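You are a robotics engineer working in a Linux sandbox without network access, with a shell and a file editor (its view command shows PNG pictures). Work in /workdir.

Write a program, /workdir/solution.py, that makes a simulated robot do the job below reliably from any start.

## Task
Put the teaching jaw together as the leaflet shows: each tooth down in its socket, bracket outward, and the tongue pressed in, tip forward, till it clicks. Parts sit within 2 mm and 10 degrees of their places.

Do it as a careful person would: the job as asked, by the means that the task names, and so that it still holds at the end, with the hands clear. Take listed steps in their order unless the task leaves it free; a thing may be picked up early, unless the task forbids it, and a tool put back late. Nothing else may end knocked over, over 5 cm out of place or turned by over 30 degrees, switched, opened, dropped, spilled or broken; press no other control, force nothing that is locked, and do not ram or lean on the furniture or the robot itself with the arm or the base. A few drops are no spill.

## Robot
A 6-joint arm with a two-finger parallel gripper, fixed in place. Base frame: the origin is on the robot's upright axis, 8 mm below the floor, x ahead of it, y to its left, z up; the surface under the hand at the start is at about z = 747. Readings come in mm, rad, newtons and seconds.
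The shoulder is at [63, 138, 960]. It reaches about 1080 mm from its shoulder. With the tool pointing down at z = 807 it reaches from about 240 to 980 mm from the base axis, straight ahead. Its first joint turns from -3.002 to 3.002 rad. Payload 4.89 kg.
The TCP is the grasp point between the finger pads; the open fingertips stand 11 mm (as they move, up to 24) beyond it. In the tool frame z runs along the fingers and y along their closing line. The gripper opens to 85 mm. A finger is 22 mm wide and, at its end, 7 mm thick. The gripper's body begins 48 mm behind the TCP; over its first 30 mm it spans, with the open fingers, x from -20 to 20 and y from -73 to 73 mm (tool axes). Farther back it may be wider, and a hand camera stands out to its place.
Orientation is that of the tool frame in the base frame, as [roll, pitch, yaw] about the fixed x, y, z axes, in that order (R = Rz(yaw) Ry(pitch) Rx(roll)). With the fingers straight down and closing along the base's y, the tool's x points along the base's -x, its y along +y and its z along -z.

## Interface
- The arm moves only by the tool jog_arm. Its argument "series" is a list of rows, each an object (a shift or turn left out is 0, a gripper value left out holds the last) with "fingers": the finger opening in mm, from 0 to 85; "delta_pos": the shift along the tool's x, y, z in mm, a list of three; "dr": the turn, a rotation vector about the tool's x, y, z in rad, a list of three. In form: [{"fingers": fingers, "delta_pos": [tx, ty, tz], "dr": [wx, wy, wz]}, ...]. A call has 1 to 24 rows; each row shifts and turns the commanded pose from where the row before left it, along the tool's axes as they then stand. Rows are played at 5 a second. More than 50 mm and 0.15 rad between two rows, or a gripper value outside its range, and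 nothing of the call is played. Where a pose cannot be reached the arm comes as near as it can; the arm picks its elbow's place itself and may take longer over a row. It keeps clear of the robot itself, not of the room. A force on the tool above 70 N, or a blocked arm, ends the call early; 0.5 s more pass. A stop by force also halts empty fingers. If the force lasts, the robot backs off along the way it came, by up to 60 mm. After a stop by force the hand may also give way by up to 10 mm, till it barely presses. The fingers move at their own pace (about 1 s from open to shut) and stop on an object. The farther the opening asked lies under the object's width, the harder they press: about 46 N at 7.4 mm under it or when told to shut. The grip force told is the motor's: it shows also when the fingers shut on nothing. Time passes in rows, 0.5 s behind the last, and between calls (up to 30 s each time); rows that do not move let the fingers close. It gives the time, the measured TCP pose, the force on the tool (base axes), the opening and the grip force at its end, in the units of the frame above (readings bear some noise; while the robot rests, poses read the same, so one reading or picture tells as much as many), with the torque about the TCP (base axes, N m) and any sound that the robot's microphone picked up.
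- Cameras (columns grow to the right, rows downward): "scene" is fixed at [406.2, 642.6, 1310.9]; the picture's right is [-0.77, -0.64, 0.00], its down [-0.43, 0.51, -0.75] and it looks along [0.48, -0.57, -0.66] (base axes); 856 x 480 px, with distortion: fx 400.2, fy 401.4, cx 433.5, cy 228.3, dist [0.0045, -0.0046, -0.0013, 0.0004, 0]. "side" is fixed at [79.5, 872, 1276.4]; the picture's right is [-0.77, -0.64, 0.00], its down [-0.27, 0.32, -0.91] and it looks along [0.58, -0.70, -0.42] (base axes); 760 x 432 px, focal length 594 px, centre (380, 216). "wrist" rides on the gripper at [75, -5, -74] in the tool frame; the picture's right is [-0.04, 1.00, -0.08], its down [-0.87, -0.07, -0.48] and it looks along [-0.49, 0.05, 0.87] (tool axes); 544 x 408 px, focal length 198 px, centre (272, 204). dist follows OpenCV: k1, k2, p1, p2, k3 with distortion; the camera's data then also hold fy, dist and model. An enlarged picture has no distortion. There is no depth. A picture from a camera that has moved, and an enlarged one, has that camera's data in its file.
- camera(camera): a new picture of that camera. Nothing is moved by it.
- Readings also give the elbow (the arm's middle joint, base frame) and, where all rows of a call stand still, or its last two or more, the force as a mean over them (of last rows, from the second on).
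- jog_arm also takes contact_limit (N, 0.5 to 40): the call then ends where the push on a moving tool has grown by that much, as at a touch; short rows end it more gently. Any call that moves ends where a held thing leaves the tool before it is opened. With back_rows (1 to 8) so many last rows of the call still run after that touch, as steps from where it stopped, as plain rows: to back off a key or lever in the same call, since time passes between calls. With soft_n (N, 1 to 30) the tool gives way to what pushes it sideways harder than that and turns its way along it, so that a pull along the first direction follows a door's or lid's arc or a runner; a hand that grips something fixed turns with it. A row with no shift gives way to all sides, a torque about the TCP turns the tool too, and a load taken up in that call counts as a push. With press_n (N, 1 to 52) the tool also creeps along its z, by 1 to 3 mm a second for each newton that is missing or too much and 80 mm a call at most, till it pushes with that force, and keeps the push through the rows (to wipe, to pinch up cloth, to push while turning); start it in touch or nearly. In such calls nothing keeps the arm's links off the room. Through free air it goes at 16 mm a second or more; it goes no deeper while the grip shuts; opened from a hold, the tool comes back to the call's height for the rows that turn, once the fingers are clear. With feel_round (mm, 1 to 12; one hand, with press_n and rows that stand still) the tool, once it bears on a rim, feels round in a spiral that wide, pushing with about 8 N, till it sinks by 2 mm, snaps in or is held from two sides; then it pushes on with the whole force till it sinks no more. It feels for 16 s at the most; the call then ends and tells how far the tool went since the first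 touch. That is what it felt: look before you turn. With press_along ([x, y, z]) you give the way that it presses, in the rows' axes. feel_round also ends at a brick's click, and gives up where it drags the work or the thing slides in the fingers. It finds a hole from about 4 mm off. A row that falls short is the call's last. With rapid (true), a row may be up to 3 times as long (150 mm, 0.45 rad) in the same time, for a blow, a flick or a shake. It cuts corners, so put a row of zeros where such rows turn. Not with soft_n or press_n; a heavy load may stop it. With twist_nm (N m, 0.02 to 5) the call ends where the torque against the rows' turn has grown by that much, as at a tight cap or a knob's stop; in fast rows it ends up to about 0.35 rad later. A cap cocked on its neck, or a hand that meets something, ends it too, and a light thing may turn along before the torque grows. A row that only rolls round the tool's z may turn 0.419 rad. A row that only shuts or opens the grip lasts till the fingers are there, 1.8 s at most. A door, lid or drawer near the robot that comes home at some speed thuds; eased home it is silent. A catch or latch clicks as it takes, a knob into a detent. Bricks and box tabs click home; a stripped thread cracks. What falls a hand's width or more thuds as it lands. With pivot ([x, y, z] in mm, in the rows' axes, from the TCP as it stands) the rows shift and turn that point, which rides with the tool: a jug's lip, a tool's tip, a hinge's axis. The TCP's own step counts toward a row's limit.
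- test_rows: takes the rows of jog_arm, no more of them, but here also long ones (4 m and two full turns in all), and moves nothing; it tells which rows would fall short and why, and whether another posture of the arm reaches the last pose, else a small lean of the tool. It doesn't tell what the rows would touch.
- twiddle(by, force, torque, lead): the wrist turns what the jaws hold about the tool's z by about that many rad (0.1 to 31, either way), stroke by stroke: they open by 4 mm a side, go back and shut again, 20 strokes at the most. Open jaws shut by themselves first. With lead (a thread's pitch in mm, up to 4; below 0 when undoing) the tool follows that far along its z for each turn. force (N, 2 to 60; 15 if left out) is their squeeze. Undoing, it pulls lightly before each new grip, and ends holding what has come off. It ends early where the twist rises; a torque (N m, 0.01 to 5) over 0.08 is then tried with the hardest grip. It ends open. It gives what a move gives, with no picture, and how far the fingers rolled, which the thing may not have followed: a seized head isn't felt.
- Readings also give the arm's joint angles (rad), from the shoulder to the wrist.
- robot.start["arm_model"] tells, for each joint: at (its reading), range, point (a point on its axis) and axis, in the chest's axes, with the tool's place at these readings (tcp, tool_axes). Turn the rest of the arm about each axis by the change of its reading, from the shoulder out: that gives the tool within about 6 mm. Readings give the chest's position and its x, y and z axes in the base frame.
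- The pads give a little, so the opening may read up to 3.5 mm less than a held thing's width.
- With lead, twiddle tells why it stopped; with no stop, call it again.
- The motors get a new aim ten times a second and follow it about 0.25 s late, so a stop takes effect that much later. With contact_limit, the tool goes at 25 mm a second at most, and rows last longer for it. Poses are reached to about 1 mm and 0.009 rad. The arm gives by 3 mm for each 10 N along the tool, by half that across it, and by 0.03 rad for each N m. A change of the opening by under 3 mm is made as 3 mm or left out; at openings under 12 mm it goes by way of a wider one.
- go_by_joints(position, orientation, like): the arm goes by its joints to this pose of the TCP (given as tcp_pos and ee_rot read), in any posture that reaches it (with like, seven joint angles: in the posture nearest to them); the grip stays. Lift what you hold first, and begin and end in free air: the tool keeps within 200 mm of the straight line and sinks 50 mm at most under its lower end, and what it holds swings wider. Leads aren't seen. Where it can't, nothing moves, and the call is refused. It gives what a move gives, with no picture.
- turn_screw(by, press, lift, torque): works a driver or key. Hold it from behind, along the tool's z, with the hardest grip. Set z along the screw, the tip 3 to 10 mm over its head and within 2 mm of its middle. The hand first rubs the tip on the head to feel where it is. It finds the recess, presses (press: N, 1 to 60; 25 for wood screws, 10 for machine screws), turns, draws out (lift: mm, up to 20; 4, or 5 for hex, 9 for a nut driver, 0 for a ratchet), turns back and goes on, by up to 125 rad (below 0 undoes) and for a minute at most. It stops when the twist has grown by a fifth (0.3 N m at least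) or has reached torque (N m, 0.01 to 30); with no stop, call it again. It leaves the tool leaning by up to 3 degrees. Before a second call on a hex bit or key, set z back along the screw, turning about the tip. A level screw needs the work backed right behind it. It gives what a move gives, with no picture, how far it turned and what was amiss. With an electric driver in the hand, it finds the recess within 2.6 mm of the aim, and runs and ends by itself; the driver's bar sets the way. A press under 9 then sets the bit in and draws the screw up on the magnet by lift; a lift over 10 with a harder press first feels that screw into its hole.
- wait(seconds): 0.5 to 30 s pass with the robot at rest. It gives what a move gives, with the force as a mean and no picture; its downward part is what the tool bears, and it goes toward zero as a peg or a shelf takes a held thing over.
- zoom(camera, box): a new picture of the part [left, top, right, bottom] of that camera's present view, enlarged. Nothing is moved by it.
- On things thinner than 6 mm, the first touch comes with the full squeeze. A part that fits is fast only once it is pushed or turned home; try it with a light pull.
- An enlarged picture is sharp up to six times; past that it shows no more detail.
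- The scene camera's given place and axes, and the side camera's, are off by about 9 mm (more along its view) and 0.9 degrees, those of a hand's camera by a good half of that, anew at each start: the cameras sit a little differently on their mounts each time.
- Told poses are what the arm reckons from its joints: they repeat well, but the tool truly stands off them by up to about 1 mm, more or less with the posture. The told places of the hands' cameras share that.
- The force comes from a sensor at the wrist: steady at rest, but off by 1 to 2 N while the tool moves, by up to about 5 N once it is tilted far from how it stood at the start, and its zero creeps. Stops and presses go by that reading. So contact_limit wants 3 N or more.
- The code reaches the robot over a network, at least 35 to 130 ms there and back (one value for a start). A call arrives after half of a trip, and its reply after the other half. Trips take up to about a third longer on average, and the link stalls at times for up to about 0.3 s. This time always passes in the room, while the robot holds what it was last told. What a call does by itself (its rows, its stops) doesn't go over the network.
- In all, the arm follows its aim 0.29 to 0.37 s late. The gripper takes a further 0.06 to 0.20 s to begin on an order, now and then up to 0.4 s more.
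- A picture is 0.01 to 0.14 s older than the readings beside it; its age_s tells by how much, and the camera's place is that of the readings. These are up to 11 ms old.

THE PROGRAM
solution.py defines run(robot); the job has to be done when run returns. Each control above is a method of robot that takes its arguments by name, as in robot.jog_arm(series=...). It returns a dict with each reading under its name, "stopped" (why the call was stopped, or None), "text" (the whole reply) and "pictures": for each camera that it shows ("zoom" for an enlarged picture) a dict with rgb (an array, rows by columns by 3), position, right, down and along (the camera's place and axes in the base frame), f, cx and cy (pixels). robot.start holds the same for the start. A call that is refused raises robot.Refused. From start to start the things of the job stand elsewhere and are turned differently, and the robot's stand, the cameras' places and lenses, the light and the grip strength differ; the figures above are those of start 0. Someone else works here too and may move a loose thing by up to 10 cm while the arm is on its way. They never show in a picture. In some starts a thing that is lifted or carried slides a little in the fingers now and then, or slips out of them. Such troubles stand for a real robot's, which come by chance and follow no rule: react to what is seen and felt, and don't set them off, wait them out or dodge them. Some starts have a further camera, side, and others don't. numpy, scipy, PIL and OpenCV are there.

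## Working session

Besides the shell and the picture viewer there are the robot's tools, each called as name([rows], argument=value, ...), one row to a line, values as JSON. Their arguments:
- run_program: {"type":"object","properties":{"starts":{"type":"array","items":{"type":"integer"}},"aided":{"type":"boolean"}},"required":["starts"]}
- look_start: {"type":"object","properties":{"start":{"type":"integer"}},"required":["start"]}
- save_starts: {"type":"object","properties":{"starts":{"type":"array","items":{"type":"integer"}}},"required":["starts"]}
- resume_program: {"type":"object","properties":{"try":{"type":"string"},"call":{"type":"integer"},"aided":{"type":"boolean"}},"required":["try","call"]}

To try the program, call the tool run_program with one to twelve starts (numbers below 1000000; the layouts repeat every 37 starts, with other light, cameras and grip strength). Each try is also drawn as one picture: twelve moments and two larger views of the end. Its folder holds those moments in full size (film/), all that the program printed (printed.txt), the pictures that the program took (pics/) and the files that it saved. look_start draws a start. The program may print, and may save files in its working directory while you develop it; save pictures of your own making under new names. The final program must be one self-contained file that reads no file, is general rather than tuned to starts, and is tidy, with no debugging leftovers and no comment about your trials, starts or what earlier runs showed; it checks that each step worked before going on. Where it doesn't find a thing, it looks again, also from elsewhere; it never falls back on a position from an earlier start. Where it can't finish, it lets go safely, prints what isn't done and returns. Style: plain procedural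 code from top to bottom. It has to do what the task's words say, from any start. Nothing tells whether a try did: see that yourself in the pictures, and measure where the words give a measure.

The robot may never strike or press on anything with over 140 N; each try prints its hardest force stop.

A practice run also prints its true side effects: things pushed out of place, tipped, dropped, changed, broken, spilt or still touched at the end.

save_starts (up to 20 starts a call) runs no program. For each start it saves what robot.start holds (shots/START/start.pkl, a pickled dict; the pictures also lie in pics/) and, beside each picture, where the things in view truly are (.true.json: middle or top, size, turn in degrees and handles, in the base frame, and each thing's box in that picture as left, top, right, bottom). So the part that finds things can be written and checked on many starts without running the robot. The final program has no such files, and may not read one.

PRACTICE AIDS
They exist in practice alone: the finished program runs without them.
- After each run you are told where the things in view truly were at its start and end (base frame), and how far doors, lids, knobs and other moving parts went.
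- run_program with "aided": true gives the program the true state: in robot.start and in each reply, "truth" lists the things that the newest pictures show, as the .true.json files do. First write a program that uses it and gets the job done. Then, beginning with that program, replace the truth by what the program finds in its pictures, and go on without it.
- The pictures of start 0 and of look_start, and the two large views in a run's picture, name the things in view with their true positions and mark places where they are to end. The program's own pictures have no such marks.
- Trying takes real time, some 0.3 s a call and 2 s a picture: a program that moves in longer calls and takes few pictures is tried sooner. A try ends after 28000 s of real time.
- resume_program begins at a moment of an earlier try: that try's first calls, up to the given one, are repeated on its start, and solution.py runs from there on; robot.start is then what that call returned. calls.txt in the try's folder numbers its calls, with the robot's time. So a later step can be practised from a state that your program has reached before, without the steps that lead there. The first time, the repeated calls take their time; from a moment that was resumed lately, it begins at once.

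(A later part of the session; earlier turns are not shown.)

```bash
cd /workdir && cat src/p1_geom.py src/p2_parts.py src/p3_arm.py src/p4_pics.py
```

```text
"""Put the teaching jaw together: the teeth from the back to the front, then the tongue.

The hand camera is calibrated on the jaw's sockets. Every part is then measured by fitting
its shape to pictures: where it rests, in the fingers, and at last in its seat.
Lengths are in mm, angles in rad, poses are 4 x 4 matrices in the base frame.
"""
from types import SimpleNamespace as Record

import cv2
import numpy as np
from scipy.ndimage import gaussian_filter
from scipy.optimize import least_squares, minimize
from scipy.spatial.transform import Rotation

S = Record()  # what is known of the robot and the table at present


class Setback(Exception):
    """A step did not work out."""


# ---------------------------------------------------------------- geometry

UP = np.array([0.0, 0.0, 1.0])
DOWN = np.diag([-1.0, 1.0, -1.0])  # the tool's axes with the fingers straight down


def norm(v):
    return np.linalg.norm(v, axis=-1)


def unit(v):
    v = np.asarray(v, float)
    return v / np.maximum(norm(v), 1e-9)[..., None]


def wrap(angle):
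    return (angle + np.pi) % (2 * np.pi) - np.pi


def heading(v):
    return np.arctan2(v[1], v[0])


def flat(angle):
    return np.array([np.cos(angle), np.sin(angle), 0.0])


def rot(v):
    v = np.array(v, float)
    return cv2.Rodrigues(v)[0] if v.ndim == 1 else Rotation.from_rotvec(v).as_matrix()


def rot_x(angle):
    return rot(np.multiply.outer(angle, [1, 0, 0]))


def rot_y(angle):
    return rot(np.multiply.outer(angle, [0, 1, 0]))


def rot_z(angle):
    return rot(np.multiply.outer(angle, [0, 0, 1]))


def turn_of(R):
    return Rotation.from_matrix(R).as_rotvec()


def swing(a, b):
    """The least turn that takes direction a to direction b."""
    axis = np.cross(a, b)
    return rot(unit(axis) * np.arctan2(norm(axis), np.sum(a * b, -1))[..., None])


def pose(R, p):
    R, p = np.asarray(R), np.asarray(p)
    T = np.zeros(np.broadcast_shapes(R.shape[:-2], p.shape[:-1]) + (4, 4))
    T[..., :3, :3], T[..., :3, 3], T[..., 3, 3] = R, p, 1
    return T


def moved(T, shift):
    return pose(T[..., :3, :3], T[..., :3, 3] + shift)


def inv(T):
    return np.linalg.inv(T)


def apply(T, points):
    """Points given in the frame T (or in each of a stack of frames), in the outer frame."""
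    shift = T[:3, 3] if T.ndim == 2 else T[:, None, :3, 3]
    return np.asarray(points, float) @ np.swapaxes(T[..., :3, :3], -1, -2) + shift


def oval(a, b, power, count=24):
    """A level ring of points between an ellipse (power 2) and a rectangle."""
    t = np.linspace(0, 2 * np.pi, count, endpoint=False)
    r = (abs(np.cos(t)) ** power + abs(np.sin(t)) ** power) ** (-1 / power)
    return np.column_stack([a * r * np.cos(t), b * r * np.sin(t), 0 * t])


def grid(*axes):
    return np.stack(np.meshgrid(*axes, indexing="ij"), -1).reshape(-1, len(axes)).astype(float)


# ---------------------------------------------------------------- the kit

# The parts at full size, in the leaflet's order. A part's frame has z up and its origin
# where the root begins; the bracket, or the tongue's tip, is toward -y.
# crown rings: z, half width, front, back, squareness; root rings: z, half width, half depth.
KIT = {
    "small molar": dict(
        crown=[(0, 11.9, -11.4, 11.4, 3), (3.8, 13.1, -12.9, 12.9, 3.6),
               (8.9, 14.6, -13.8, 13.8, 3.4), (14.2, 15, -13.7, 13.6, 3.1),
               (18.1, 13.9, -12.6, 12.4, 3.3), (21.4, 11.7, -10.8, 10.5, 4.5),
               (23.9, 8.4, -7.6, 7.4, 4)],
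        root=[(0, 11.9, 11.4), (-8, 10, 10), (-26.6, 6.3, 3)], squareness=3,
        bracket=(-15.6, 11.3)),
    "large molar": dict(
        crown=[(0, 14.1, -13.1, 13.1, 3), (2.4, 14.7, -14.6, 14.6, 3.7),
               (8.1, 17.3, -15.8, 15.8, 3.2), (14.3, 17.5, -15.8, 15.8, 3.1),
               (18.2, 16.5, -14.3, 14.2, 3.4), (22.2, 13.8, -12.5, 12.1, 4.3),
               (24.7, 9.9, -8.3, 7.8, 3.7)],
        root=[(0, 14.1, 13.1), (-8.2, 11.6, 11.7), (-26.5, 7.4, 3.3)], squareness=3,
        bracket=(-17.4, 11)),
    "premolar": dict(
        crown=[(0, 7.7, -9.9, 9.9, 2.2), (3.4, 9, -12, 12, 2.2), (8.7, 9.8, -12.4, 12.4, 2.4),
               (16.4, 10.8, -11.7, 11.7, 2.3), (19.5, 10.1, -11.2, 11.1, 2.2),
               (23.7, 6, -10.1, 9.9, 2.5), (26.3, 1.1, -8.3, 8.3, 3.4)],
        root=[(0, 7.7, 9.9), (-24.5, 3.7, 5.2), (-26.8, 1.9, 2.6)], squareness=2.2,
        bracket=(-13.8, 12.1)),
    "canine": dict(
        crown=[(0, 7.4, -9.6, 9.6, 2.2), (5.1, 9.3, -11.4, 11.4, 2.1),
               (12.1, 10.1, -11.2, 11.2, 2.1), (18.8, 10.8, -10.3, 9.3, 2),
               (24.7, 9.8, -8.6, 6.1, 2.1), (29.7, 6.6, -6.7, 2.7, 2.2),
               (34.6, 1.3, -4.4, -1.8, 2.2)],
        root=[(0, 7.4, 9.6), (-24.9, 4, 5), (-27.3, 1, 1.3)], squareness=2.2,
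        bracket=(-13.1, 15.7)),
    "incisor": dict(
        crown=[(0, 5.4, -8, 8, 2.2), (3.9, 6, -9.6, 9.5, 2.5), (10.5, 6.9, -8.9, 9.1, 2.5),
               (14.6, 7.3, -8.2, 7.8, 3.3), (20.5, 8.2, -6.8, 4.6, 2.8),
               (26.2, 8.4, -4.8, 0.8, 3.4), (28.8, 7.9, -3.9, -1.2, 3.4)],
        root=[(0, 5.4, 8), (-24.4, 3.1, 4.3), (-26.8, 1.2, 2)], squareness=2.2,
        bracket=(-11.1, 13)),
    "tongue": dict(
        crown=[(0, 23.6, -45.5, 46, 2.4), (3, 25.3, -47, 47.3, 2.3), (9, 25.8, -47.6, 47.7, 2.3),
               (15, 25.7, -47, 47, 2.3), (19.9, 24.2, -43.4, 44.5, 2.3),
               (24.9, 19.9, -24, 34.6, 2.4), (27.5, 11, 0, 25, 2.3)],
        root=[(0, 7.6, 19), (-11.8, 6.3, 17.5)], squareness=5, flare=0.0064),
}

# One half of the arch, in the jaw's frame (z = 0 at the sockets' rims):
# part, x, y, turn in degrees, the rim's half width, half depth and squareness.
SOCKETS = [("incisor", 9.62, -70.70, 11.4, 7.0, 9.4, 2.2),
           ("incisor", 27.44, -63.40, 31.9, 7.0, 9.4, 2.2),
           ("canine", 43.84, -49.30, 47.4, 9.2, 10.9, 2.1),
           ("premolar", 57.67, -29.75, 60.0, 9.2, 11.3, 2.2),
           ("premolar", 67.74, -7.98, 69.5, 9.2, 11.3, 2.2),
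           ("large molar", 76.12, 21.57, 78.3, 15.3, 14.25, 3.0),
           ("small molar", 80.45, 56.15, 87.1, 13.25, 12.6, 3.0)]
JAW_HEIGHT, MOUTH_DEPTH, CHAMFER = 51.8, 17.0, 1.23
SEATS = [Record(kind=kind, T=pose(rot_z(side * np.radians(turn)), [side * x, y, 0]), rim=rim)
         for kind, x, y, turn, *rim in SOCKETS for side in (1, -1)]
SEATS.append(Record(kind="tongue", T=moved(np.eye(4), [0, 27.8, -16.3]), rim=(9.7, 21.05, 4.5)))
RACK_HEIGHT = 35.7
TOLERANCE, ARM_ERROR = 1.8, 1.0
LEAFLET_SIZE, LEAFLET_LEAN = np.array([400.0, 285.0]), np.radians(30)
CROWN, ROOT, BRACKET, FLESH = range(4)  # the colours that are told apart


def skin_of(rings):
    """Points about 2 mm apart in height on the surface through the rings."""
    bands = [np.linspace(a, b, int(abs(b[0, 2] - a[0, 2]) / 2.5) + 1, endpoint=False)
             for a, b in zip(rings, rings[1:])]
    return np.vstack(bands + [rings[-1:]]).reshape(-1, 3)


def model_of(crown, root, squareness, bracket=None, flare=0):
    """A part at this kit's size: the convex pieces that a camera sees, and its skin."""
    count = 32 if bracket else 64
    crown = np.array([oval(a, (back - front) / 2, power, count) + [0, (front + back) / 2, z]
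                      for z, a, front, back, power in crown])
    crown[..., 0] *= 1 + flare * crown[..., 1]
    crown *= S.size
    root = S.size * np.array([oval(a, b, squareness, 32) + z * UP for z, a, b in root])
    pieces, upper = {FLESH: np.vstack(crown)}, skin_of(crown)
    if bracket:
        plate = oval(5.1, 5.1, 3.5, 16)[:, [0, 2, 1]] + [0, *bracket]
        pieces = {CROWN: np.vstack(crown), ROOT: np.vstack(root),
                  BRACKET: S.size * np.vstack([plate + [0, 0.2, 0], plate + [0, 1.5, 0]])}
        upper = np.vstack([upper, pieces[BRACKET]])
    top = crown[-1, 0, 2]
    return Record(pieces=pieces, crown=upper, skin=np.vstack([upper, skin_of(root)]), top=top,
                  middle=0.45 * top * UP, depth=-root[-1, 0, 2], view=45 if bracket else 72)


def rims(inset=0.0, depth=0.0, count=24):
    """The rims of all seats, in the jaw's frame."""
    return S.size * np.array([
        apply(s.T, oval(s.rim[0] - inset, s.rim[1] - inset, s.rim[2], count) - depth * UP)
        for s in SEATS])


def arch(front, rear, back, z):
    """A line round the arch, `front` to `rear` outside the sockets' middles."""
    half = [[x, y, z] + out * flat(np.radians(turn - 90))
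            for out, (_, x, y, turn, *_) in zip(np.linspace(front, rear, 7), SOCKETS)]
    half = np.array(half + [[half[-1][0], back, z]])
    return apply(S.jaw, S.size * np.vstack([half[::-1] * [-1, 1, 1], half]))


def gum_hull():
    return np.vstack([arch(17, 22, 80, -41), arch(12, 17, 76, -3)])


def seat_pose(seat):
    T = SEATS[seat].T
    return S.jaw @ pose(T[:3, :3], S.size * T[:3, 3])


def empty_seats(kind=None):
    taken = [part.seat for part in S.parts]
    return [i for i, seat in enumerate(SEATS) if i not in taken and kind in (None, seat.kind)]


def middle_of(part):
    return apply(part.T, S.models[part.kind].middle)


def loose(kind=None):
    return [part for part in S.parts if part.seat is None and kind in (None, part.kind)]


def bare_skin(kind, T):
    """The points of a part's skin that are not down in a hole."""
    return apply(T, S.models[kind].crown if sunk(kind, T) else S.models[kind].skin)


def other_than(part):
    return [other for other in S.parts if other is not part]


# ---------------------------------------------------------------- the arm's shape

UPPER_ARM, FOREARM, SIDESTEP, WRIST, HAND = 425.0, 392.0, 134.0, 100.0, 242.0
JOINT_LIMITS = np.array([(-2.5, -0.9, 0.16, -1.1, 0.3, -3), (2.5, 1.75, 2.75, 4.7, 2.84, 3)])
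CRUISE = 100.0  # height over the table that clears everything but the leaflet


def tool_at(q):
    """The tool's pose for each row of six joint angles."""
    base = rot_z(q[:, 0])
    upper, fore = base @ rot_y(q[:, 1]), base @ rot_y(q[:, 1] + q[:, 2])
    wrist = fore @ rot_y(-q[:, 3])
    R = wrist @ rot_x(np.pi / 2 - q[:, 4]) @ rot_z(-q[:, 5]) @ DOWN
    return pose(R, S.shoulder + UPPER_ARM * upper[..., 2] + FOREARM * fore[..., 2]
                + SIDESTEP * base[..., 1] + WRIST * wrist[..., 0] + HAND * R[..., 2])


def joints_for(Ts):
    """Joint angles for a stack of tool poses; one out of reach has a straight elbow."""
    R = Ts[:, :3, :3]
    p = Ts[:, :3, 3] - HAND * R[..., 2] - S.shoulder
    base = heading(p.T) - np.arcsin(SIDESTEP / np.maximum(norm(p[:, :2]), SIDESTEP))
    back = rot_z(-base)
    R, p = back @ R, np.einsum("nij,nj->ni", back, p)
    pitch, side = np.arctan2(-R[:, 0, 2], -R[:, 2, 2]), np.arcsin(R[:, 1, 2].clip(-1, 1))
    out, up = p[:, 0] - WRIST * np.cos(pitch), p[:, 2] + WRIST * np.sin(pitch)
    bend = (out ** 2 + up ** 2 - UPPER_ARM ** 2 - FOREARM ** 2) / (2 * UPPER_ARM * FOREARM)
    elbow = np.arccos(bend.clip(-1, 1))
    lift = np.arctan2(out, up) - np.arctan2(np.sin(elbow), UPPER_ARM / FOREARM + np.cos(elbow))
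    rest = rot_x(-side) @ rot_y(-pitch) @ R @ DOWN
    return np.column_stack([base, lift, elbow, lift + elbow - pitch, np.pi / 2 - side,
                            -heading(rest[:, :, 0].T)])


def reachable(Ts):
    q = joints_for(Ts)
    return np.all((q > JOINT_LIMITS[0]) & (q < JOINT_LIMITS[1]), 1) & (Ts[:, 2, 2] < -0.2)


def tip_reach(opening):
    """How far the fingertips stand beyond the TCP."""
    return np.interp(opening, [0, 20, 30, 55, 70, 85], [24.3, 24.4, 23.9, 20.3, 16.5, 11])


# Balls (x, y, z, radius) that outline a finger, from the middle of its tip's inner edge.
FINGER = np.vstack([
    grid([-8.5, -4, 0, 4, 8.5], [0, 7], [0], [0]),
    grid([-11, 11], [0, 7], [-2.5, -6, -10, -15, -21, -28, -35], [0]),
    grid([-8, 0, 8], [13], [-7, -14, -24], [0]),
    grid([-16, 0, 16], [3, 12], [-42], [4]),
    grid([-11, 11], [20], [-44], [4]),
    grid([-11, 0, 11], [29], [-49], [4]),
    grid([-14, 14], [2, 28], [-62], [7])])
PALM = np.vstack([
    grid([0], [-50, 0, 50], [-72], [24]), [(-40, 0, -100, 20)],
    grid([0], [0], [-125, -160], [42]), grid([0], [0], [-200, -250], [52])])


def arm_balls(Ts, opening, every=1):
    """Centres and radii of balls that outline the hand, the wrist and the forearm."""
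    opening = np.broadcast_to(opening, len(Ts))
    shift = np.column_stack([0 * opening, opening / 2, tip_reach(opening), 0 * opening])
    finger = FINGER[::every] + shift[:, None]
    camera = [[*apply(S.eye, [0, 0, -16]), 23], [55, 0, -125, 20]]
    fixed = np.tile(np.vstack([PALM, camera]), (len(Ts), 1, 1))
    hand = np.hstack([finger, finger * [-1, -1, 1, 1], fixed])
    q = joints_for(Ts)
    base = rot_z(q[:, 0])
    fore = (base @ rot_y(q[:, 1] + q[:, 2]))[..., 2]
    end = S.shoulder + UPPER_ARM * (base @ rot_y(q[:, 1]))[..., 2] + FOREARM * fore
    arm = [end + d * base[..., 1] for d in (0, 70, SIDESTEP)] + [end - 90 * fore]
    arm.append(1.25 * arm[2] - 0.25 * (Ts[:, :3, 3] - HAND * Ts[:, :3, 2]))
    return (np.hstack([apply(Ts, hand[..., :3]), np.stack(arm, 1)]),
            np.r_[hand[0, :, 3], [56] * len(arm)])


def leaflet_gap(centres, radii):
    """How far each set of balls is from the leaflet."""
    if S.leaflet is None:
        return np.full(centres.shape[:-2], np.inf)
    p = apply(inv(S.leaflet.T), centres)
    width, height = LEAFLET_SIZE * S.leaflet.size
    out = np.stack([-p[..., 0], abs(p[..., 1]) - width / 2 - 5, p[..., 2] - height - 5], -1)
    return (norm(np.maximum(out, 0)) - radii).min(-1)


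def headroom(Ts):
    """By how much the arm and its load are in free air at each pose."""
    centres, radii = arm_balls(Ts, S.opening if S.held else 55, 4)
    if S.held:
        load = apply(Ts @ S.in_hand, S.models[S.held.kind].skin[::-13])
        centres, radii = np.hstack([centres, load]), np.r_[radii, np.zeros(load.shape[1])]
    lowest = (centres[..., 2] - radii).min(1)
    return np.minimum(lowest - S.table - CRUISE, leaflet_gap(centres, radii) - 35)


# ---------------------------------------------------------------- moving

def note(reply):
    R = Rotation.from_euler("xyz", reply["ee_rot"]).as_matrix()
    S.tool = pose(R, reply["tcp_pos"])
    S.opening, S.force = reply["opening"], np.array(reply["force"])
    S.heard += " " + str(reply.get("heard", ""))
    if S.held:
        S.held.T = S.tool @ S.in_hand


def play(rows, **guard):
    """Plays rows; tells whether a touch that was asked for ended them."""
    for i in range(0, len(rows), 24):
        try:
            reply = S.robot.jog_arm(series=rows[i:i + 24], **guard)
        except S.robot.Refused as refusal:
            raise Setback(f"a move was refused: {refusal}")
        note(reply)
        stop = reply["stopped"]
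        if stop and guard and "left the tool" not in stop:
            return True
        if stop:
            raise Setback(stop)
    return False


def rows_through(path):
    rows = []
    for a, b in zip(path, path[1:]):
        step = inv(a) @ b
        rows.append({"delta_pos": step[:3, 3].tolist(), "dr": turn_of(step[:3, :3]).tolist()})
    return rows


def line(a, b, step):
    """Poses along the straight way from a to b."""
    shift, turn = b[:3, 3] - a[:3, 3], turn_of(b[:3, :3] @ a[:3, :3].T)
    t = np.linspace(0, 1, int(max(norm(shift) / step, norm(turn) / 0.1)) + 2)[:, None]
    return pose(rot(t * turn) @ a[:3, :3], a[:3, 3] + t * shift)


def sweep(a, b):
    """Poses on the way from a to b on which all joints turn evenly."""
    qa, qb = joints_for(np.array([a, b]))
    fine = tool_at(np.linspace(qa, qb, 21))
    steps = inv(fine[:-1]) @ fine[1:]
    count = 20 * max(norm(steps[:, :3, 3]).max() / (35 if S.held else 46),
                     norm(turn_of(steps[:, :3, :3])).max() / 0.14)
    return tool_at(np.linspace(qa, qb, int(count) + 2))


def glide(T, step=15, **guard):
    return play(rows_through(line(S.tool, T, step)), **guard)


def raised(T, height):
    """The pose that much higher, drawn in as far as the arm's reach demands."""
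    inward = flat(heading(S.shoulder - T[:3, 3]))
    Ts = moved(T, height * UP + np.arange(0, 300, 2)[:, None] * inward)
    return Ts[np.argmax(joints_for(Ts)[:, 2] > 0.1)]


def rise(height):
    glide(raised(S.tool, height))


def travel(T, fingers=None):
    """Goes up into free air, over, and down to the pose."""
    ends = np.array([S.tool, T])
    for extra in (0, 15, 35, 60, 100, 150, 220):
        a, b = (raised(end, max(extra - room, 0)) for end, room in zip(ends, headroom(ends)))
        way = sweep(a, b)
        if headroom(way).min() > -8:
            break
    else:
        raise Setback("there is no free way for the arm")
    over = rows_through(way)
    if fingers is not None:
        over[0]["fingers"] = float(fingers)
    pause = rows_through([T, T])
    play(rows_through(line(S.tool, a, 30)) + over + pause + rows_through(line(b, T, 30)))
    if norm(S.tool[:3, 3] - T[:3, 3]) > 12:
        raise Setback("the arm fell short of its aim")


def set_fingers(opening):
    play([{"fingers": float(np.clip(opening, 0, 85))}])


# ---------------------------------------------------------------- pictures

def told_pose(shot):
    return pose(np.column_stack([shot["right"], shot["down"], shot["along"]]), shot["position"])


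def camera_of(pic):
    return pic.told @ S.mount


def project(pic, points):
    seen = apply(inv(camera_of(pic)), points)
    return seen[..., :2] / np.maximum(seen[..., 2:], 5) * pic.f + pic.centre


def sample(image, pixels):
    """The image's values at the pixels, NaN outside it."""
    at = pixels.reshape(-1, pixels.shape[-2], 2).astype(np.float32)
    values = cv2.remap(image, at, None, cv2.INTER_LINEAR, borderValue=(np.nan,) * 4)
    return values.reshape(pixels.shape[:-1] + image.shape[2:])


def fill_hull(image, points, value):
    hull = cv2.convexHull(np.round(16 * points).astype(np.int32))
    cv2.fillConvexPoly(image, hull, float(value), shift=4)


def covered(pic, solids, margin=2):
    """The pixels that convex solids, each given by its points, cover."""
    mask = np.zeros(pic.light.shape, np.uint8)
    for points in solids:
        fill_hull(mask, project(pic, points), 1)
    return cv2.dilate(mask, None, iterations=margin) > 0


def develop(shot):
    """A picture as logarithms of brightness, redness and blueness, NaN behind the fingers."""
    logs = np.log(cv2.GaussianBlur(shot["rgb"].astype(np.float32), (0, 0), 0.7) + 8)
    pic = Record(told=told_pose(shot), f=shot["f"], light=logs[..., 1].copy(),
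                 centre=np.array([shot["cx"], shot["cy"]]) - 0.5,
                 hue=logs[..., ::2] - logs[..., 1:2])
    inner, tip = S.opening / 2, tip_reach(S.opening)
    hand = [grid([-12, 12], [inner - 0.5, inner + 8], [tip + 1, tip - 40]),
            grid([-9, 9], [inner + 5, inner + 14], [tip - 6, tip - 40]),
            np.vstack([grid([-20, 20], [inner - 1, inner + 32], [tip - 38]),
                       grid([-21, 21], [0, 70], [-52, -80])])]
    solids = [apply(S.tool, box * [1, side, 1]) for box in hand for side in (1, -1)]
    pic.light[covered(pic, solids)] = np.nan
    return pic


def photo(point, half):
    """An enlarged picture of all that is within `half` of the point."""
    lens = S.lens
    size = np.array(lens["rgb"].shape[1::-1])
    seen = apply(inv(S.tool @ S.eye @ S.mount), point)
    span = np.clip(lens["f"] * half / seen[2] / size[1], 1 / 12, 1 / 2) * size
    middle = np.clip(lens["f"] * seen[:2] / seen[2] + [lens["cx"], lens["cy"]], span, size - span)
    box = np.round(np.r_[middle - span, middle + span]).astype(int).tolist()
    return develop(S.robot.zoom(camera="wrist", box=box)["pictures"]["zoom"])


def look(point, half, side=UP, distance=170, roll=None, hiding=None):
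    """Takes the camera where it sees the point from about that side, and takes a picture.

    roll is the last joint's angle, where that matters. With hiding, a map of heights,
    it seeks a free line of sight other than the present one.
    """
    side = unit(side)
    sides = unit(side + grid(*[[-0.9, -0.5, -0.2, 0, 0.2, 0.5, 0.9]] * 2, [0]))
    astray = 5 * norm(sides - side)
    if hiding is not None:
        rays = np.arange(12, 150, 6)[:, None, None] * sides
        rays = rays + (point + oval(12, 12, 2, 6))[:, None, None]
        hit = (height_at(hiding, rays) > rays[..., 2]) | (leaflet_gap(rays[..., None, :], 3) < 0)
        astray += 5 * (hit.any(1) + 2 * hit.mean(1)).mean(0)
        astray += 4 * ramp(norm(sides - unit((S.tool @ S.eye)[:3, 3] - point)), 0.45, 0)
    options = grid(range(len(sides)), np.arange(-3, 3.2, 0.35), [0.12, 0.3],
                   [-0.4, 0, 0.4] if roll is None else [0], [0, 25, 60, 120])
    which, yaw, low, across, farther = options.T
    which = which.astype(int)
    aim = unit(np.column_stack([-low - 0.2 * half / distance, across, np.ones_like(low)]))
    R = rot_z(yaw) @ DOWN
    R = swing(np.einsum("nij,nj->ni", R, aim), -sides[which]) @ R
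    Ts = pose(R, point + (distance + farther)[:, None] * sides[which] - R @ S.eye[:3, 3])
    rolls, now = joints_for(Ts)[:, 5], joints_for(S.tool[None])[0, 5]
    cost = (astray[which] + 4 * (1 + R[:, 2, 2]) + farther / 60 + 2 * abs(across) * half / distance
            + (0.35 * abs(rolls - now) if roll is None else abs(rolls - roll)))
    order = np.argsort(cost)
    order = order[reachable(Ts[order])]
    for batch in np.array_split(order, 20):
        free = batch[headroom(Ts[batch]) > 0] if len(batch) else []
        if len(free):
            travel(Ts[free[0]], None if S.held else 55)
            return photo(point, half)
    raise Setback("the camera cannot get a view of a place")


def ramp(x, zero, one):
    return np.clip((x - zero) / (one - zero), 0, 1)


def typical_hue(pic):
    return np.median(pic.hue[::4, ::4], (0, 1))


def redness(pic):
    return ramp(pic.hue[..., 0] - typical_hue(pic)[0], 0.15, 0.35).astype(np.float32)
```

```bash
cd /workdir && cat src/p5_jaw.py src/p6_room.py src/p7_fit.py
```

```text
# ---------------------------------------------------------------- finding the jaw

def match_jaw(pic, jaw, reach, step, turns=(0,), sizes=(1,)):
    """Searches round a pose for where the empty seats look dark and the filled ones bright.

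    Gives the mean contrast there, and the pose, scaled by the size that suits best.
    """
    edge = 1 + 0.8 * step
    bright, dark = rims(0.8 - edge, count=8), rims(0.8 + edge, count=8)
    for seat in (part.seat for part in S.parts if part.seat is not None):
        bright[seat] = dark[seat] + 14 * UP
        dark[seat] += 28 * SEATS[seat].T[:3, 1]
    shifts = grid(*[np.arange(-reach, reach + 0.1, step)] * 2, [0])
    best = (-1, jaw)
    for turn, size in grid(turns, sizes):
        T = jaw @ pose(size * rot_z(turn), 0 * UP)
        a, b = (sample(pic.light, project(pic, apply(T, np.vstack(p)) + shifts[:, None]))
                for p in (bright, dark))
        contrast = np.nansum((a - b).clip(-0.4, 0.4), 1) / (np.isfinite(a - b).sum(1) + 10)
        if contrast.max() > best[0]:
            best = (contrast.max(), moved(T, shifts[contrast.argmax()]))
    return best


def rim_edges(pic, jaw, reach):
    """Points on the open seats' rims, the pixels where they show, and the rims' normals."""
    outer, inner, around, within = (project(pic, apply(jaw, rims(*where)))
                                    for where in ((0, 0), (CHAMFER, CHAMFER), (-1.5, 0), (3, 0)))
    along = np.roll(outer, -1, 1) - np.roll(outer, 1, 1)
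    normal = unit(along[..., ::-1] * [-1, 1])
    offsets = np.linspace(-reach, reach, 31) * pic.f / norm(camera_of(pic)[:3, 3] - jaw[:3, 3])

    def rise_at(pixels):
        a, b = (sample(pic.light, pixels[:, :, None] + (offsets + d)[:, None] * normal[:, :, None])
                for d in (0.6, -0.6))
        return a - b

    shows = (np.sum((outer - inner) * normal, -1) > 0)[..., None]
    merit = np.sqrt(abs(rise_at(outer))) + shows * np.sqrt(np.maximum(rise_at(inner), 0))
    hollow = (sample(pic.light, around) - sample(pic.light, within) > 0.1).mean(1) > 0.5
    good = (merit.max(-1) > 0.35) & (hollow & np.isin(range(len(SEATS)), empty_seats()))[:, None]
    return rims()[good], (outer + offsets[merit.argmax(-1)][..., None] * normal)[good], normal[good]


def fit_jaw(pics, jaw, calibrate):
    """Fits the jaw's pose to its rims; to calibrate, also its size and the camera's mount."""
    mount = S.mount
    stiffness = np.r_[[0.01] * 5 + [0.25] * 6 if calibrate else [2] * 3 + [100] * 8,
                      [5] * 3 * len(pics)]
    x = np.zeros(len(stiffness))

    def poses(x):
        S.mount = mount @ pose(rot(x[8:11] / 500), x[5:8])
        T = jaw @ pose((1 + x[4] / 100) * rot_z(x[2] / 100), x[[0, 1, 3]])
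        return T, [moved(T, sag) for sag in x[11:].reshape(-1, 3)]

    def misfit(x):
        off = np.concatenate([np.sum((project(pic, apply(T, points)) - pixels) * normals, 1)
                              for pic, T, (points, pixels, normals) in zip(pics, poses(x)[1], seen)])
        return np.r_[off / (1 + (off / 0.7) ** 2) ** 0.25, stiffness * x]

    for search, reach in ((24 if calibrate else 4, 2.5), (3, 1.8), (1, 1.2), (0, 0.8), (0, 0.8)):
        seen = [rim_edges(pic, match_jaw(pic, T, search, 1)[1], reach)
                for pic, T in zip(pics, poses(x)[1])]
        x = least_squares(misfit, x, max_nfev=12).x
    T = poses(x)[0]
    if min(match_jaw(pic, T, 0, 1)[0] for pic in pics) < 0.12:
        S.mount = mount
        return False
    S.jaw, S.size = pose(T[:3, :3] / T[2, 2], T[:3, 3]), S.size * T[2, 2]
    S.table = S.jaw[2, 3] - JAW_HEIGHT * S.size
    for part in S.parts:
        part.T = part.T if part.seat is None else seat_pose(part.seat)
    return True


def spot_jaw(pic):
    """The middle of the largest red patch at the jaw's height, if it is as large as the jaw."""
    cells = grid(np.arange(250, 1100, 5), np.arange(-800, 900, 5), [S.table + 40]).reshape(170, -1, 3)
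    share = cv2.GaussianBlur(np.nan_to_num(sample(redness(pic), project(pic, cells))), (0, 0), 11)
    return cells.reshape(-1, 3)[share.argmax()] if share.max() > 0.5 else None


def fit_leaflet(pics, guesses):
    """Fits the leaflet's stand (x, y, turn, size) to its edges and its nine red drawings."""
    panels = grid([0], [-130, 0, 130], [45, 122, 205])[:, None]
    pairs = [[np.vstack(panels + oval(a, b, 2, 8)[:, [2, 0, 1]]) for a, b in ((17, 11), (48, 37))],
             [np.vstack([np.vstack([grid([0], np.arange(-180, 181, 40), [d]),
                                    grid([0], [d - 200, 200 - d], [15, 35, 240, 270])])
                         for d in way * np.array([1.5, 3, 7])]) for way in (1, -1)]]
    colours = [[redness(pic), ramp((pic.hue - typical_hue(pic)) @ np.float32([1, -1]), 0, 0.15)]
               + 0 * pic.light for pic in pics]

    def frames(v):
        return pose(rot_z(v[:, 2] / 200) @ rot_y(LEAFLET_LEAN), v[:, :3] * [1, 1, 0] + S.table * UP)

    def contrast(v):
        T, total = frames(v), -((v[:, 3] - 200) / 80) ** 2
        T[:, :3, :3] *= v[:, 3, None, None] / 200
        for k, pair in enumerate(pairs):
            a, b = (np.array([sample(colour[k], project(pic, apply(T, points)))
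                              for pic, colour in zip(pics, colours)]) for points in pair)
            total += np.nansum(a - b, (0, 2)) / np.maximum(np.isfinite(a - b).sum((0, 2)), 60)
        return total

    first = guesses[contrast(guesses).argmax()]
    for spread in (8, -5, 2):
        best = minimize(lambda v: -contrast(v[None])[0], first, method="Nelder-Mead",
                        options={"initial_simplex": first + spread * np.eye(5, 4, -1), "xatol": 0.2})
        first = best.x
    if best.fun < -0.6:
        S.leaflet = Record(fit=first, T=frames(first[None])[0], size=first[3] / 200)
    return best.fun < -0.6


def find_jaw():
    """Finds the jaw and the leaflet; the first time it also calibrates the camera."""
    first, ahead = S.jaw is None, heading(S.tool[:3, 3])
    stands = grid(np.arange(20, 420, 9), np.arange(-300, 300, 16), np.arange(-105, 106, 15), [200])
    for turn in (0.15, 0.5, -0.3, 0.9, -0.8, 0):
        out = flat(ahead + turn)
        spot = spot_jaw(look(760 * out + (S.table + 40) * UP, 400, UP - 0.7 * out, 500))
        if spot is None:
            continue
        S.fronts = [look(spot + [220, 0, 40], 330, [-0.9, 0, 1], 520, roll) for roll in (-1.3, 1.3)]
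        if not fit_leaflet(S.fronts, stands + [*spot[:2], 0, 0]):
            continue
        spot[2] = S.table + JAW_HEIGHT * S.size
        pics = [look(spot, 125, distance=330)]
        contrast, jaw = match_jaw(pics[0], moved(np.eye(4), spot), 36, 3, np.arange(0, 6.28, 0.07),
                                  (0.88, 0.94, 1, 1.06, 1.12) if first else (1,))
        if contrast < 0.15:
            continue
        jaw = match_jaw(pics[0], jaw, 3, 1, np.arange(-4, 5) / 100,
                        np.arange(96, 105) / 100 if first else (1,))[1]
        views = [([0, 0.7, 1], 190, 1.2), ([-0.7, 0, 1], 200, 0), ([0, -0.7, 1], 190, -1.2),
                 ([0.4, -0.2, 1], 200, -2.2), ([0, 0.7, 1], 220, -1.2)]
        pics += [look(jaw[:3, 3], 115, *view) for view in views[:5 * first]]
        if fit_jaw(pics, jaw, first):
            return
    raise Setback("the jaw and its leaflet are nowhere to be seen")


# ---------------------------------------------------------------- a map of the table

MAP_SHAPE = (900, 1200)  # cells of 1 mm along x and y


def cells_of(points):
    """Rows and columns of the map."""
    at = np.round(points[..., :2] - S.corner[:2]).astype(int)
    return at[..., 0].clip(0, MAP_SHAPE[0] - 1), at[..., 1].clip(0, MAP_SHAPE[1] - 1)


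def on_map(points):
    return (points - S.corner)[:, 1::-1]


def height_at(heights, points):
    return S.table + heights[cells_of(points)]


def height_map(parts):
    """How high the racks, the jaw and these parts stand over each cell of the table."""
    heights = np.zeros(MAP_SHAPE, np.float32)
    for rack in S.racks:
        fill_hull(heights, on_map(rack), RACK_HEIGHT * S.size)
    for outline in (arch(28, 31.6, 94, -41), arch(22, 27, 85, -30), arch(19, 24, 83, -12),
                    arch(16, 21, 81, 0), arch(-17, -22, 81, -MOUTH_DEPTH)):
        fill_hull(heights, on_map(outline), outline[0, 2] - S.table)
    for part in parts:
        skin, own = apply(part.T, S.models[part.kind].skin), np.zeros_like(heights)
        for z in np.arange(skin[:, 2].max(), skin[:, 2].min(), -2)[::-1]:
            fill_hull(own, on_map(skin[skin[:, 2] > z - 2]), z - S.table)
        np.maximum(heights, own, out=heights)
    return heights


def room_map(parts):
    """For levels 2 mm apart: how far each cell is from whatever reaches that level."""
    heights = height_map(parts)
    levels = np.arange(1, min(heights.max(), 130) + 2.5, 2)
    return np.array([cv2.convertScaleAbs(cv2.distanceTransform(
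        (heights < z).astype(np.uint8), cv2.DIST_L2, 5).clip(0, 100), alpha=2) for z in levels])


def clearance(room, Ts, opening):
    """The gap that is left beside the hand and the arm at each pose; below 0 they collide."""
    centres, radii = arm_balls(Ts, opening)
    over = centres[..., 2] - radii - S.table
    level = ((over - 1.5) // 2).astype(int).clip(0, len(room) - 1)
    beside = room[(level, *cells_of(centres))] / 2 - 0.5 - 1.1 * radii
    gap = np.minimum(beside.min(1), leaflet_gap(centres, 1.2 * radii) - 2)
    return np.where(reachable(Ts) & ((over - 0.15 * radii).min(1) > 0.3), gap, -1)


def from_above(pics, masks, height):
    """What each picture's mask shows at that height over each cell of the map."""
    cells = grid(*map(range, MAP_SHAPE), [height]).reshape(*MAP_SHAPE, 3) + S.corner
    return [sample(mask.astype(np.float32), project(pic, cells)) for pic, mask in zip(pics, masks)]


def map_racks(pics):
    """Finds the racks, and from them and the teeth in them this light's colours."""
    S.table_hue = np.median([typical_hue(pic) for pic in pics], 0)
    masks = []
    for pic in pics:
        red = pic.hue[..., 0] - S.table_hue[0]
        mask = (red < -0.22).astype(np.uint8)
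        outlines = cv2.findContours(mask, cv2.RETR_EXTERNAL, cv2.CHAIN_APPROX_SIMPLE)[0]
        cv2.drawContours(mask, outlines, -1, 1, -1)
        hidden = cv2.dilate((red > 0.3).astype(np.uint8), None, iterations=2) > mask
        masks.append(np.where(hidden | np.isnan(pic.light), np.nan, mask))
    top = RACK_HEIGHT * S.size
    votes = np.nan_to_num(np.array(from_above(pics, masks, top - 3) + from_above(pics, masks, 2)) - 0.5)
    solid = (votes.clip(0, 1).sum(0) + 4 * votes.clip(-1, 0).sum(0) > 0).astype(np.uint8)
    solid = cv2.morphologyEx(solid, cv2.MORPH_OPEN, cv2.getStructuringElement(2, (21, 21)))
    S.racks = []
    for outline in cv2.findContours(solid, cv2.RETR_EXTERNAL, cv2.CHAIN_APPROX_SIMPLE)[0]:
        box = cv2.minAreaRect(outline)
        if 90 < min(box[1]) < 175 and 170 < max(box[1]) < 300 and cv2.contourArea(
                cv2.convexHull(outline)) > 0.85 * np.prod(box[1]):
            S.racks.append(np.c_[cv2.boxPoints(box)[:, ::-1], [top] * 4] + S.corner)
    blues, whites = [], []
    for rack in S.racks:
        hues = np.vstack([pic.hue[covered(pic, [rack], 0) & np.isfinite(pic.light)] for pic in pics])
        red = hues[:, 0] - S.table_hue[0]
        blues.append(np.percentile(hues[red < -0.22, 1], 80))
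        whites += list(hues[(red > 0.03) & (red < 0.25)])
    if S.white is None:
        S.white = np.median(whites, 0) if len(whites) > 500 else S.table_hue + [0.1, -0.12]
        S.rack_blue = max(blues, default=S.white[1] + 0.5) - S.white[1]


# ---------------------------------------------------------------- measuring parts

def classify(pic):
    """Rates each pixel as crown, root, bracket and tongue."""
    red, blue = np.moveaxis(pic.hue - S.white, -1, 0)
    on_rack = covered(pic, [rack - 0.04 * (rack - rack.mean(0)) for rack in S.racks], 0)
    cool = np.where(on_rack, -0.8, np.subtract(*(S.table_hue - S.white)))
    ivory = (ramp(red - blue, 0.75 * cool, 0.35 * cool) * ramp(red, -0.3, -0.15)
             * ramp(red + 0.3 * np.minimum(blue, 0), 0.2, 0.1) * ramp(pic.light, 3.5, 3.9))
    yellow = ramp(blue + 0.6 * np.maximum(red, 0), -0.05, -0.12)
    bracket, glow = ramp(blue, 0.3, 0.5), pic.light + blue
    blue_rack = (red < -0.4) & (blue > S.rack_blue - 0.15) & np.isfinite(glow)
    if blue_rack.mean() > 0.05:
        bracket *= ramp(blue - S.rack_blue, 0.05, 0.17)
        bracket *= ramp(glow - np.median(glow[blue_rack]), -0.3, -0.1)
    flesh, vivid = ramp(red, 0.2, 0.4), red + 0.52 * pic.light
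    on_jaw = covered(pic, [gum_hull()]) & (red > 0.3) & np.isfinite(vivid)
    if on_jaw.any() and not S.held:
        flesh[on_jaw] *= ramp(vivid[on_jaw] - np.percentile(vivid[on_jaw], 35), 0.09, 0.17)
    pic.rated = np.dstack([ivory * (1 - yellow), ivory * yellow, bracket, flesh]).astype(np.float32)
    pic.rated[np.isnan(pic.light)] = np.nan
    pic.maps = pic.rated
    pic.shades = np.dstack([pic.light, 1.5 * red, 2.5 * blue]).astype(np.float32)


def blank(pic, parts):
    """Blanks the pixels that these parts, the jaw's foot and the leaflet account for."""
    foot = np.vstack([arch(29, 33, 96, z) for z in (-JAW_HEIGHT, -40)])
    side = np.array([(-2, 204, -2), (-2, 204, 290), (180, 204, 105)])
    stand = apply(S.leaflet.T, np.vstack([side, side * [1, -1, 1]]) * S.leaflet.size)
    known = covered(pic, [bare_skin(part.kind, part.T)[::3] for part in parts], 4)
    known |= covered(pic, [foot, stand]) & ~covered(pic, [gum_hull()], 0)
    pic.maps = np.where(known[..., None], np.nan, pic.rated)


def sunk(kind, T):
    """Whether a part at this pose has its root in a hole."""
    tip = apply(T, -S.models[kind].depth * UP)
    return T[2, 2] > 0.8 and height_at(S.ground, tip) > max(tip[2] + 8, S.table + 20)


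def outlines(pic, kind, T):
    """The colour, corners and corner pixels of each piece of a part, from far to near."""
    pieces = S.models[kind].pieces
    order = [FLESH]
    if kind != "tongue":
        eye = apply(inv(T), camera_of(pic)[:3, 3])
        order = [CROWN] if sunk(kind, T) else [ROOT, CROWN] if eye[2] > 0 else [CROWN, ROOT]
        order.insert(len(order) if eye[1] < pieces[BRACKET][0, 1] + 0.1 * norm(eye) else 0, BRACKET)
    found = []
    for colour in order:
        points = apply(T, pieces[colour])
        pixels = project(pic, points)
        hull = cv2.convexHull(pixels.astype(np.float32), returnPoints=False)[:, 0]
        found.append((colour, points[hull], pixels[hull]))
    return found


def edges(pic, kind, T, reach):
    """Seeks the part's edges within reach of its outline.

    Gives points of the outline, their outward directions, how far out the edge is, and weights.
    """
    camera = camera_of(pic)
    pixel = ((T[:3, 3] - camera[:3, 3]) @ camera[:3, 2]) / pic.f
    probes = np.zeros((0, 8))
    for colour, points, pixels in outlines(pic, kind, T):
        corners = np.column_stack([points, pixels])
        sides = np.roll(corners, -1, 0) - corners
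        lengths, count = norm(sides[:, 3:]), (40, 28, 12, 60)[colour]
        ends, normals = np.cumsum(lengths), unit(sides[:, [4, 3]] * [1, -1])
        at = (np.arange(count) + 0.5) / count * ends[-1]
        i = np.searchsorted(ends, at)
        spots = corners[i] + sides[i] * (1 - (ends[i] - at) / lengths[i])[:, None]
        outside = (probes[:, 3:5] @ normals.T - np.sum(pixels * normals, 1)).max(1) > 0.3 / pixel
        probes = np.vstack([probes[outside], np.c_[spots, normals[i], [colour] * count]])
    points, pixels, normals = probes[:, :3], probes[:, 3:5], probes[:, 5:7]
    step = max(reach / pixel / 12, 0.3)
    rays = pixels[:, None] + step * np.arange(-17, 18)[:, None] * normals[:, None]
    own = sample(pic.maps, rays)[np.arange(len(probes)), :, probes[:, 7].astype(int)]
    runs = np.lib.stride_tricks.sliding_window_view(own, 5, 1).mean(-1)
    inside, outside = runs[:, :25], runs[:, 6:]
    shades, gap = sample(pic.shades, rays), int(np.clip(round(0.8 / step), 1, 3))
    change = norm(shades[:, 5 + gap:30 + gap] - shades[:, 5 - gap:30 - gap])
    merit = np.nan_to_num(0.6 * (inside - outside) + change / (change + 0.2) * (1 + inside) / 2
                          - 0.12 * np.linspace(-1, 1, 25) ** 2)
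    weights = ramp(merit.max(1), 0.1, 0.6) * np.isfinite(own[:, 11:24]).all(1)
    seen = apply(inv(camera), points)
    outward = np.c_[normals, -np.sum(normals * seen[:, :2], 1) / seen[:, 2]] @ camera[:3, :3].T
    return points, outward, (merit.argmax(1) - 12) * step * seen[:, 2] / pic.f, weights


def fit(pics, kind, T, slack=(5, 5, 3, 0.5, 0.5, 0.5), axes=np.eye(3), reaches=(6, 4, 2.5, 1.5, 1)):
    """Moves a part's pose till its outlines lie on the edges in the pictures.

    slack tells how freely it may shift along the axes and turn about them.
    """
    spring = np.kron(np.eye(2), axes.T) / np.array(slack)[:, None]
    spring, total = spring.T @ spring, np.zeros(6)
    for reach in reaches:
        points, outward, off, weights = map(np.concatenate, zip(*[edges(pic, kind, T, reach)
                                                                  for pic in pics]))
        middle = apply(T, S.models[kind].middle)
        A, change = np.c_[outward, np.cross(points - middle, outward)], np.zeros(6)
        for soft in (0.8, 0.4, 0.25):
            w = weights / (1 + ((off - A @ change) / (soft * reach)) ** 2) / (0.3 * reach) ** 2
            change = np.linalg.solve(A.T @ (A * w[:, None]) + spring, A.T @ (w * off) - spring @ total)
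        total += change
        R = rot(change[3:])
        T = pose(R, middle + change[:3] - R @ middle) @ T
    return T


def agreement(pics, kind, T):
    """How well the part's colours at this pose overlap those in the pictures, from 0 to 1."""
    shared, either = 0, 100
    for pic in pics:
        pieces = outlines(pic, kind, T)
        pixels = np.vstack([piece[2] for piece in pieces])
        step = np.ptp(pixels, axis=0).max() / 50
        corner, drawn = pixels.min(0) - 7 * step, np.full((64, 64), 9, np.uint8)
        for colour, _, pixels in pieces:
            fill_hull(drawn, (pixels - corner) / step, colour)
        maps = sample(pic.maps, corner + step * np.mgrid[:64, :64].T)
        near = (cv2.erode(drawn, np.ones((9, 9))) < 9) & np.isfinite(maps[..., 0])
        either += 0.2 * np.sum(drawn[~near] < 9)
        maps, drawn = maps[near], drawn[near]
        for colour in S.models[kind].pieces:
            weight, fill = (2, 0.7) if colour == BRACKET else (1, 1)
            own = drawn == colour
            shared += weight * maps[own, colour].sum()
            either += weight * (fill * own.sum() + maps[~own, colour].sum())
    return shared / either


def presence(pic, part):
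    blank(pic, other_than(part))
    return agreement([pic], part.kind, part.T)


def rests(kind, T):
    """1 for a pose that bears on the table, a rack or the jaw; less if it floats or sinks."""
    points = bare_skin(kind, T)
    return 1 - 0.2 * ramp(abs((points[:, 2] - height_at(S.ground, points)).min()), 2, 10)


def bulk(pics, spot, colours, radius):
    """The middle and volume of the lump near the spot that has these colours in all pictures."""
    span = np.linspace(-2.5, 2.5, 31) * radius
    cells = spot + grid(span, span, span).reshape(31, 31, 31, 3)
    seen = np.array([sample(pic.maps, project(pic, cells))[..., colours].sum(-1) for pic in pics])
    solid = np.nan_to_num(seen, nan=0.5).min(0) * np.nan_to_num(seen).max(0)
    solid *= cells[..., 2] > height_at(S.ground, cells)
    nearness = np.exp(-(norm(cells - spot) / (2.5 * radius)) ** 2)
    middle = cells.reshape(-1, 3)[(gaussian_filter(solid, 2) * nearness).argmax()]
    for _ in range(3):
        weights = (solid + 1e-6) * (norm(cells - middle) < radius)
        middle = np.tensordot(weights, cells, 3) / weights.sum()
    return middle, weights.sum() * (span[1] - span[0]) ** 3


def best_fit(pics, kind, middle, turns, count):
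    """The part fitted from those turns about its middle that suit the pictures best."""
    Ts = sorted((pose(R, middle - R @ S.models[kind].middle) for R in turns),
                key=lambda T: -agreement(pics, kind, T))
    Ts = [fit(pics, kind, T) for T in Ts[:count]]
    parts = [Record(kind=kind, T=T, seat=None,
                    score=agreement(pics, kind, T) * rests(kind, T)) for T in Ts]
    return max(parts, key=lambda part: part.score)


def identify(pics, spot, kinds):
    """Which of these kinds of part is at the spot, and how it lies; None if none is."""
    tongue = kinds == ["tongue"]
    whole, volume = bulk(pics, spot, [FLESH], 50) if tongue else bulk(pics, spot, [CROWN, ROOT], 20)
    if volume < 500:
        return None
    crown, axes = whole, [UP]
    if not tongue:
        crown, (root, volume) = bulk(pics, whole, [CROWN], 20)[0], bulk(pics, whole, [ROOT], 18)
        axes += [unit(crown - root)] * int(volume > 150)
    rolls = rot_z(np.arange(12) * np.pi / 6)
    tried = []
    for middle, axes in ((crown, axes), (whole, unit(grid(*[[-1, 0.01, 1]] * 3)))):
        turns = np.vstack([swing(UP, axis) @ rolls for axis in axes])
        found = sorted((best_fit(pics, kind, middle, turns, 1 + min(len(axes), 6))
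                        for kind in kinds), key=lambda part: -part.score)
        tried += found + [best_fit(pics, part.kind, middle_of(part), part.T[:3, :3] @ rolls, 3)
                          for part in found[:2]]
        best = max(tried, key=lambda part: part.score)
        if best.score > (0.88 if tongue else 0.7):
            break
    return best if best.score > max(0.66 - 0.04 * S.surveys, 0.52) else None


def close_looks(spot, others, sides, half):
    hiding = height_map(others)
    pics = [look(spot, half, side, hiding=hiding) for side in sides]
    for pic in pics:
        classify(pic)
        blank(pic, others)
    return pics


def unexplained(pics, colours, least):
    """Places of patches in these colours, at least that many square mm, that no known part explains."""
    spots = []
    for pic in pics:
        blank(pic, S.parts)
        mask = (np.nan_to_num(pic.maps[..., colours]).sum(-1) > 0.5).astype(np.uint8)
        mask = cv2.morphologyEx(mask, cv2.MORPH_OPEN, np.ones((5, 5)))
        mask[[0, -1]], mask[:, [0, -1]] = 1, 1
        cv2.floodFill(mask, None, (0, 0), 0)
        _, _, stats, middles = cv2.connectedComponentsWithStats(mask)
        depths = np.arange(100, 900, 2)
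        for area, pixel in zip(stats[1:, 4], middles[1:]):
            ray = apply(camera_of(pic), np.outer(depths, [*(pixel - pic.centre) / pic.f, 1]))
            hit = np.argmax(ray[:, 2] < height_at(S.ground, ray) + 12)
            area = area * (depths[hit] / pic.f) ** 2
            if hit and least < area < 40 * least and 300 < norm(ray[hit, :2] - S.shoulder[:2]) < 1150:
                spots.append((area, ray[hit]))
    return [spot for _, spot in sorted(spots, key=lambda found: (found[0] < 4 * least, found[1][1]))]


def lack(kind):
    """How many more parts of this kind the jaw takes than are known."""
    return sum(seat.kind == kind for seat in SEATS) - sum(part.kind == kind for part in S.parts)


def measure(spot, kinds):
    """Takes a close look round the spot and notes the part that is there."""
    sides = [UP + 0.65 * flat(heading(spot) + turn + 0.5 * np.sin(2.4 * (S.surveys - 1)))
             for turn in (-1.1, np.pi, 1.1)]
    part = identify(close_looks(spot, S.parts, sides, S.models[kinds[0]].view + 3), spot, kinds)
    if part and all(norm(middle_of(part) - middle_of(other)) > 10 for other in S.parts):
        S.parts.append(part)
        if lack(part.kind) < 0:
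            S.parts = other_than(min(loose(part.kind), key=lambda other: other.score))
        return part
    return None


def survey():
    """Looks over the table, each time from other places, and measures the parts not known yet."""
    askew = min(S.surveys, 1) * flat(2.4 * S.surveys)
    S.surveys += 1
    around = [(-140, 330), (150, 330), (150, 20), (-140, 20), (-140, -290), (150, -290)]
    pics = [look(np.r_[S.jaw[:2, 3] + offset, S.table] + 40 * askew, 215, UP + 0.3 * askew, 430)
            for offset in around]
    fit_leaflet(S.fronts + pics, S.leaflet.fit + grid(*[np.arange(-18, 19, 3)] * 3, [-8, 0, 8]))
    map_racks(pics)
    S.ground = height_map([])
    for pic in pics:
        classify(pic)
    for part in loose():
        if max(presence(pic, part) for pic in pics) < 0.35:
            S.parts = other_than(part)
    for kinds, colours, least in ((["tongue"], [FLESH], 900), (list(KIT)[:-1], [CROWN, ROOT], 60)):
        visited = [np.zeros(3)]
        while any(map(lack, kinds)) and len(visited) < 30:
            spots = [spot for spot in unexplained(pics, colours, least)
                     if norm(np.array(visited) - spot).min() > 20]
            if not spots:
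                break
            visited.append(spots[0])
            measure(spots[0], kinds)
```

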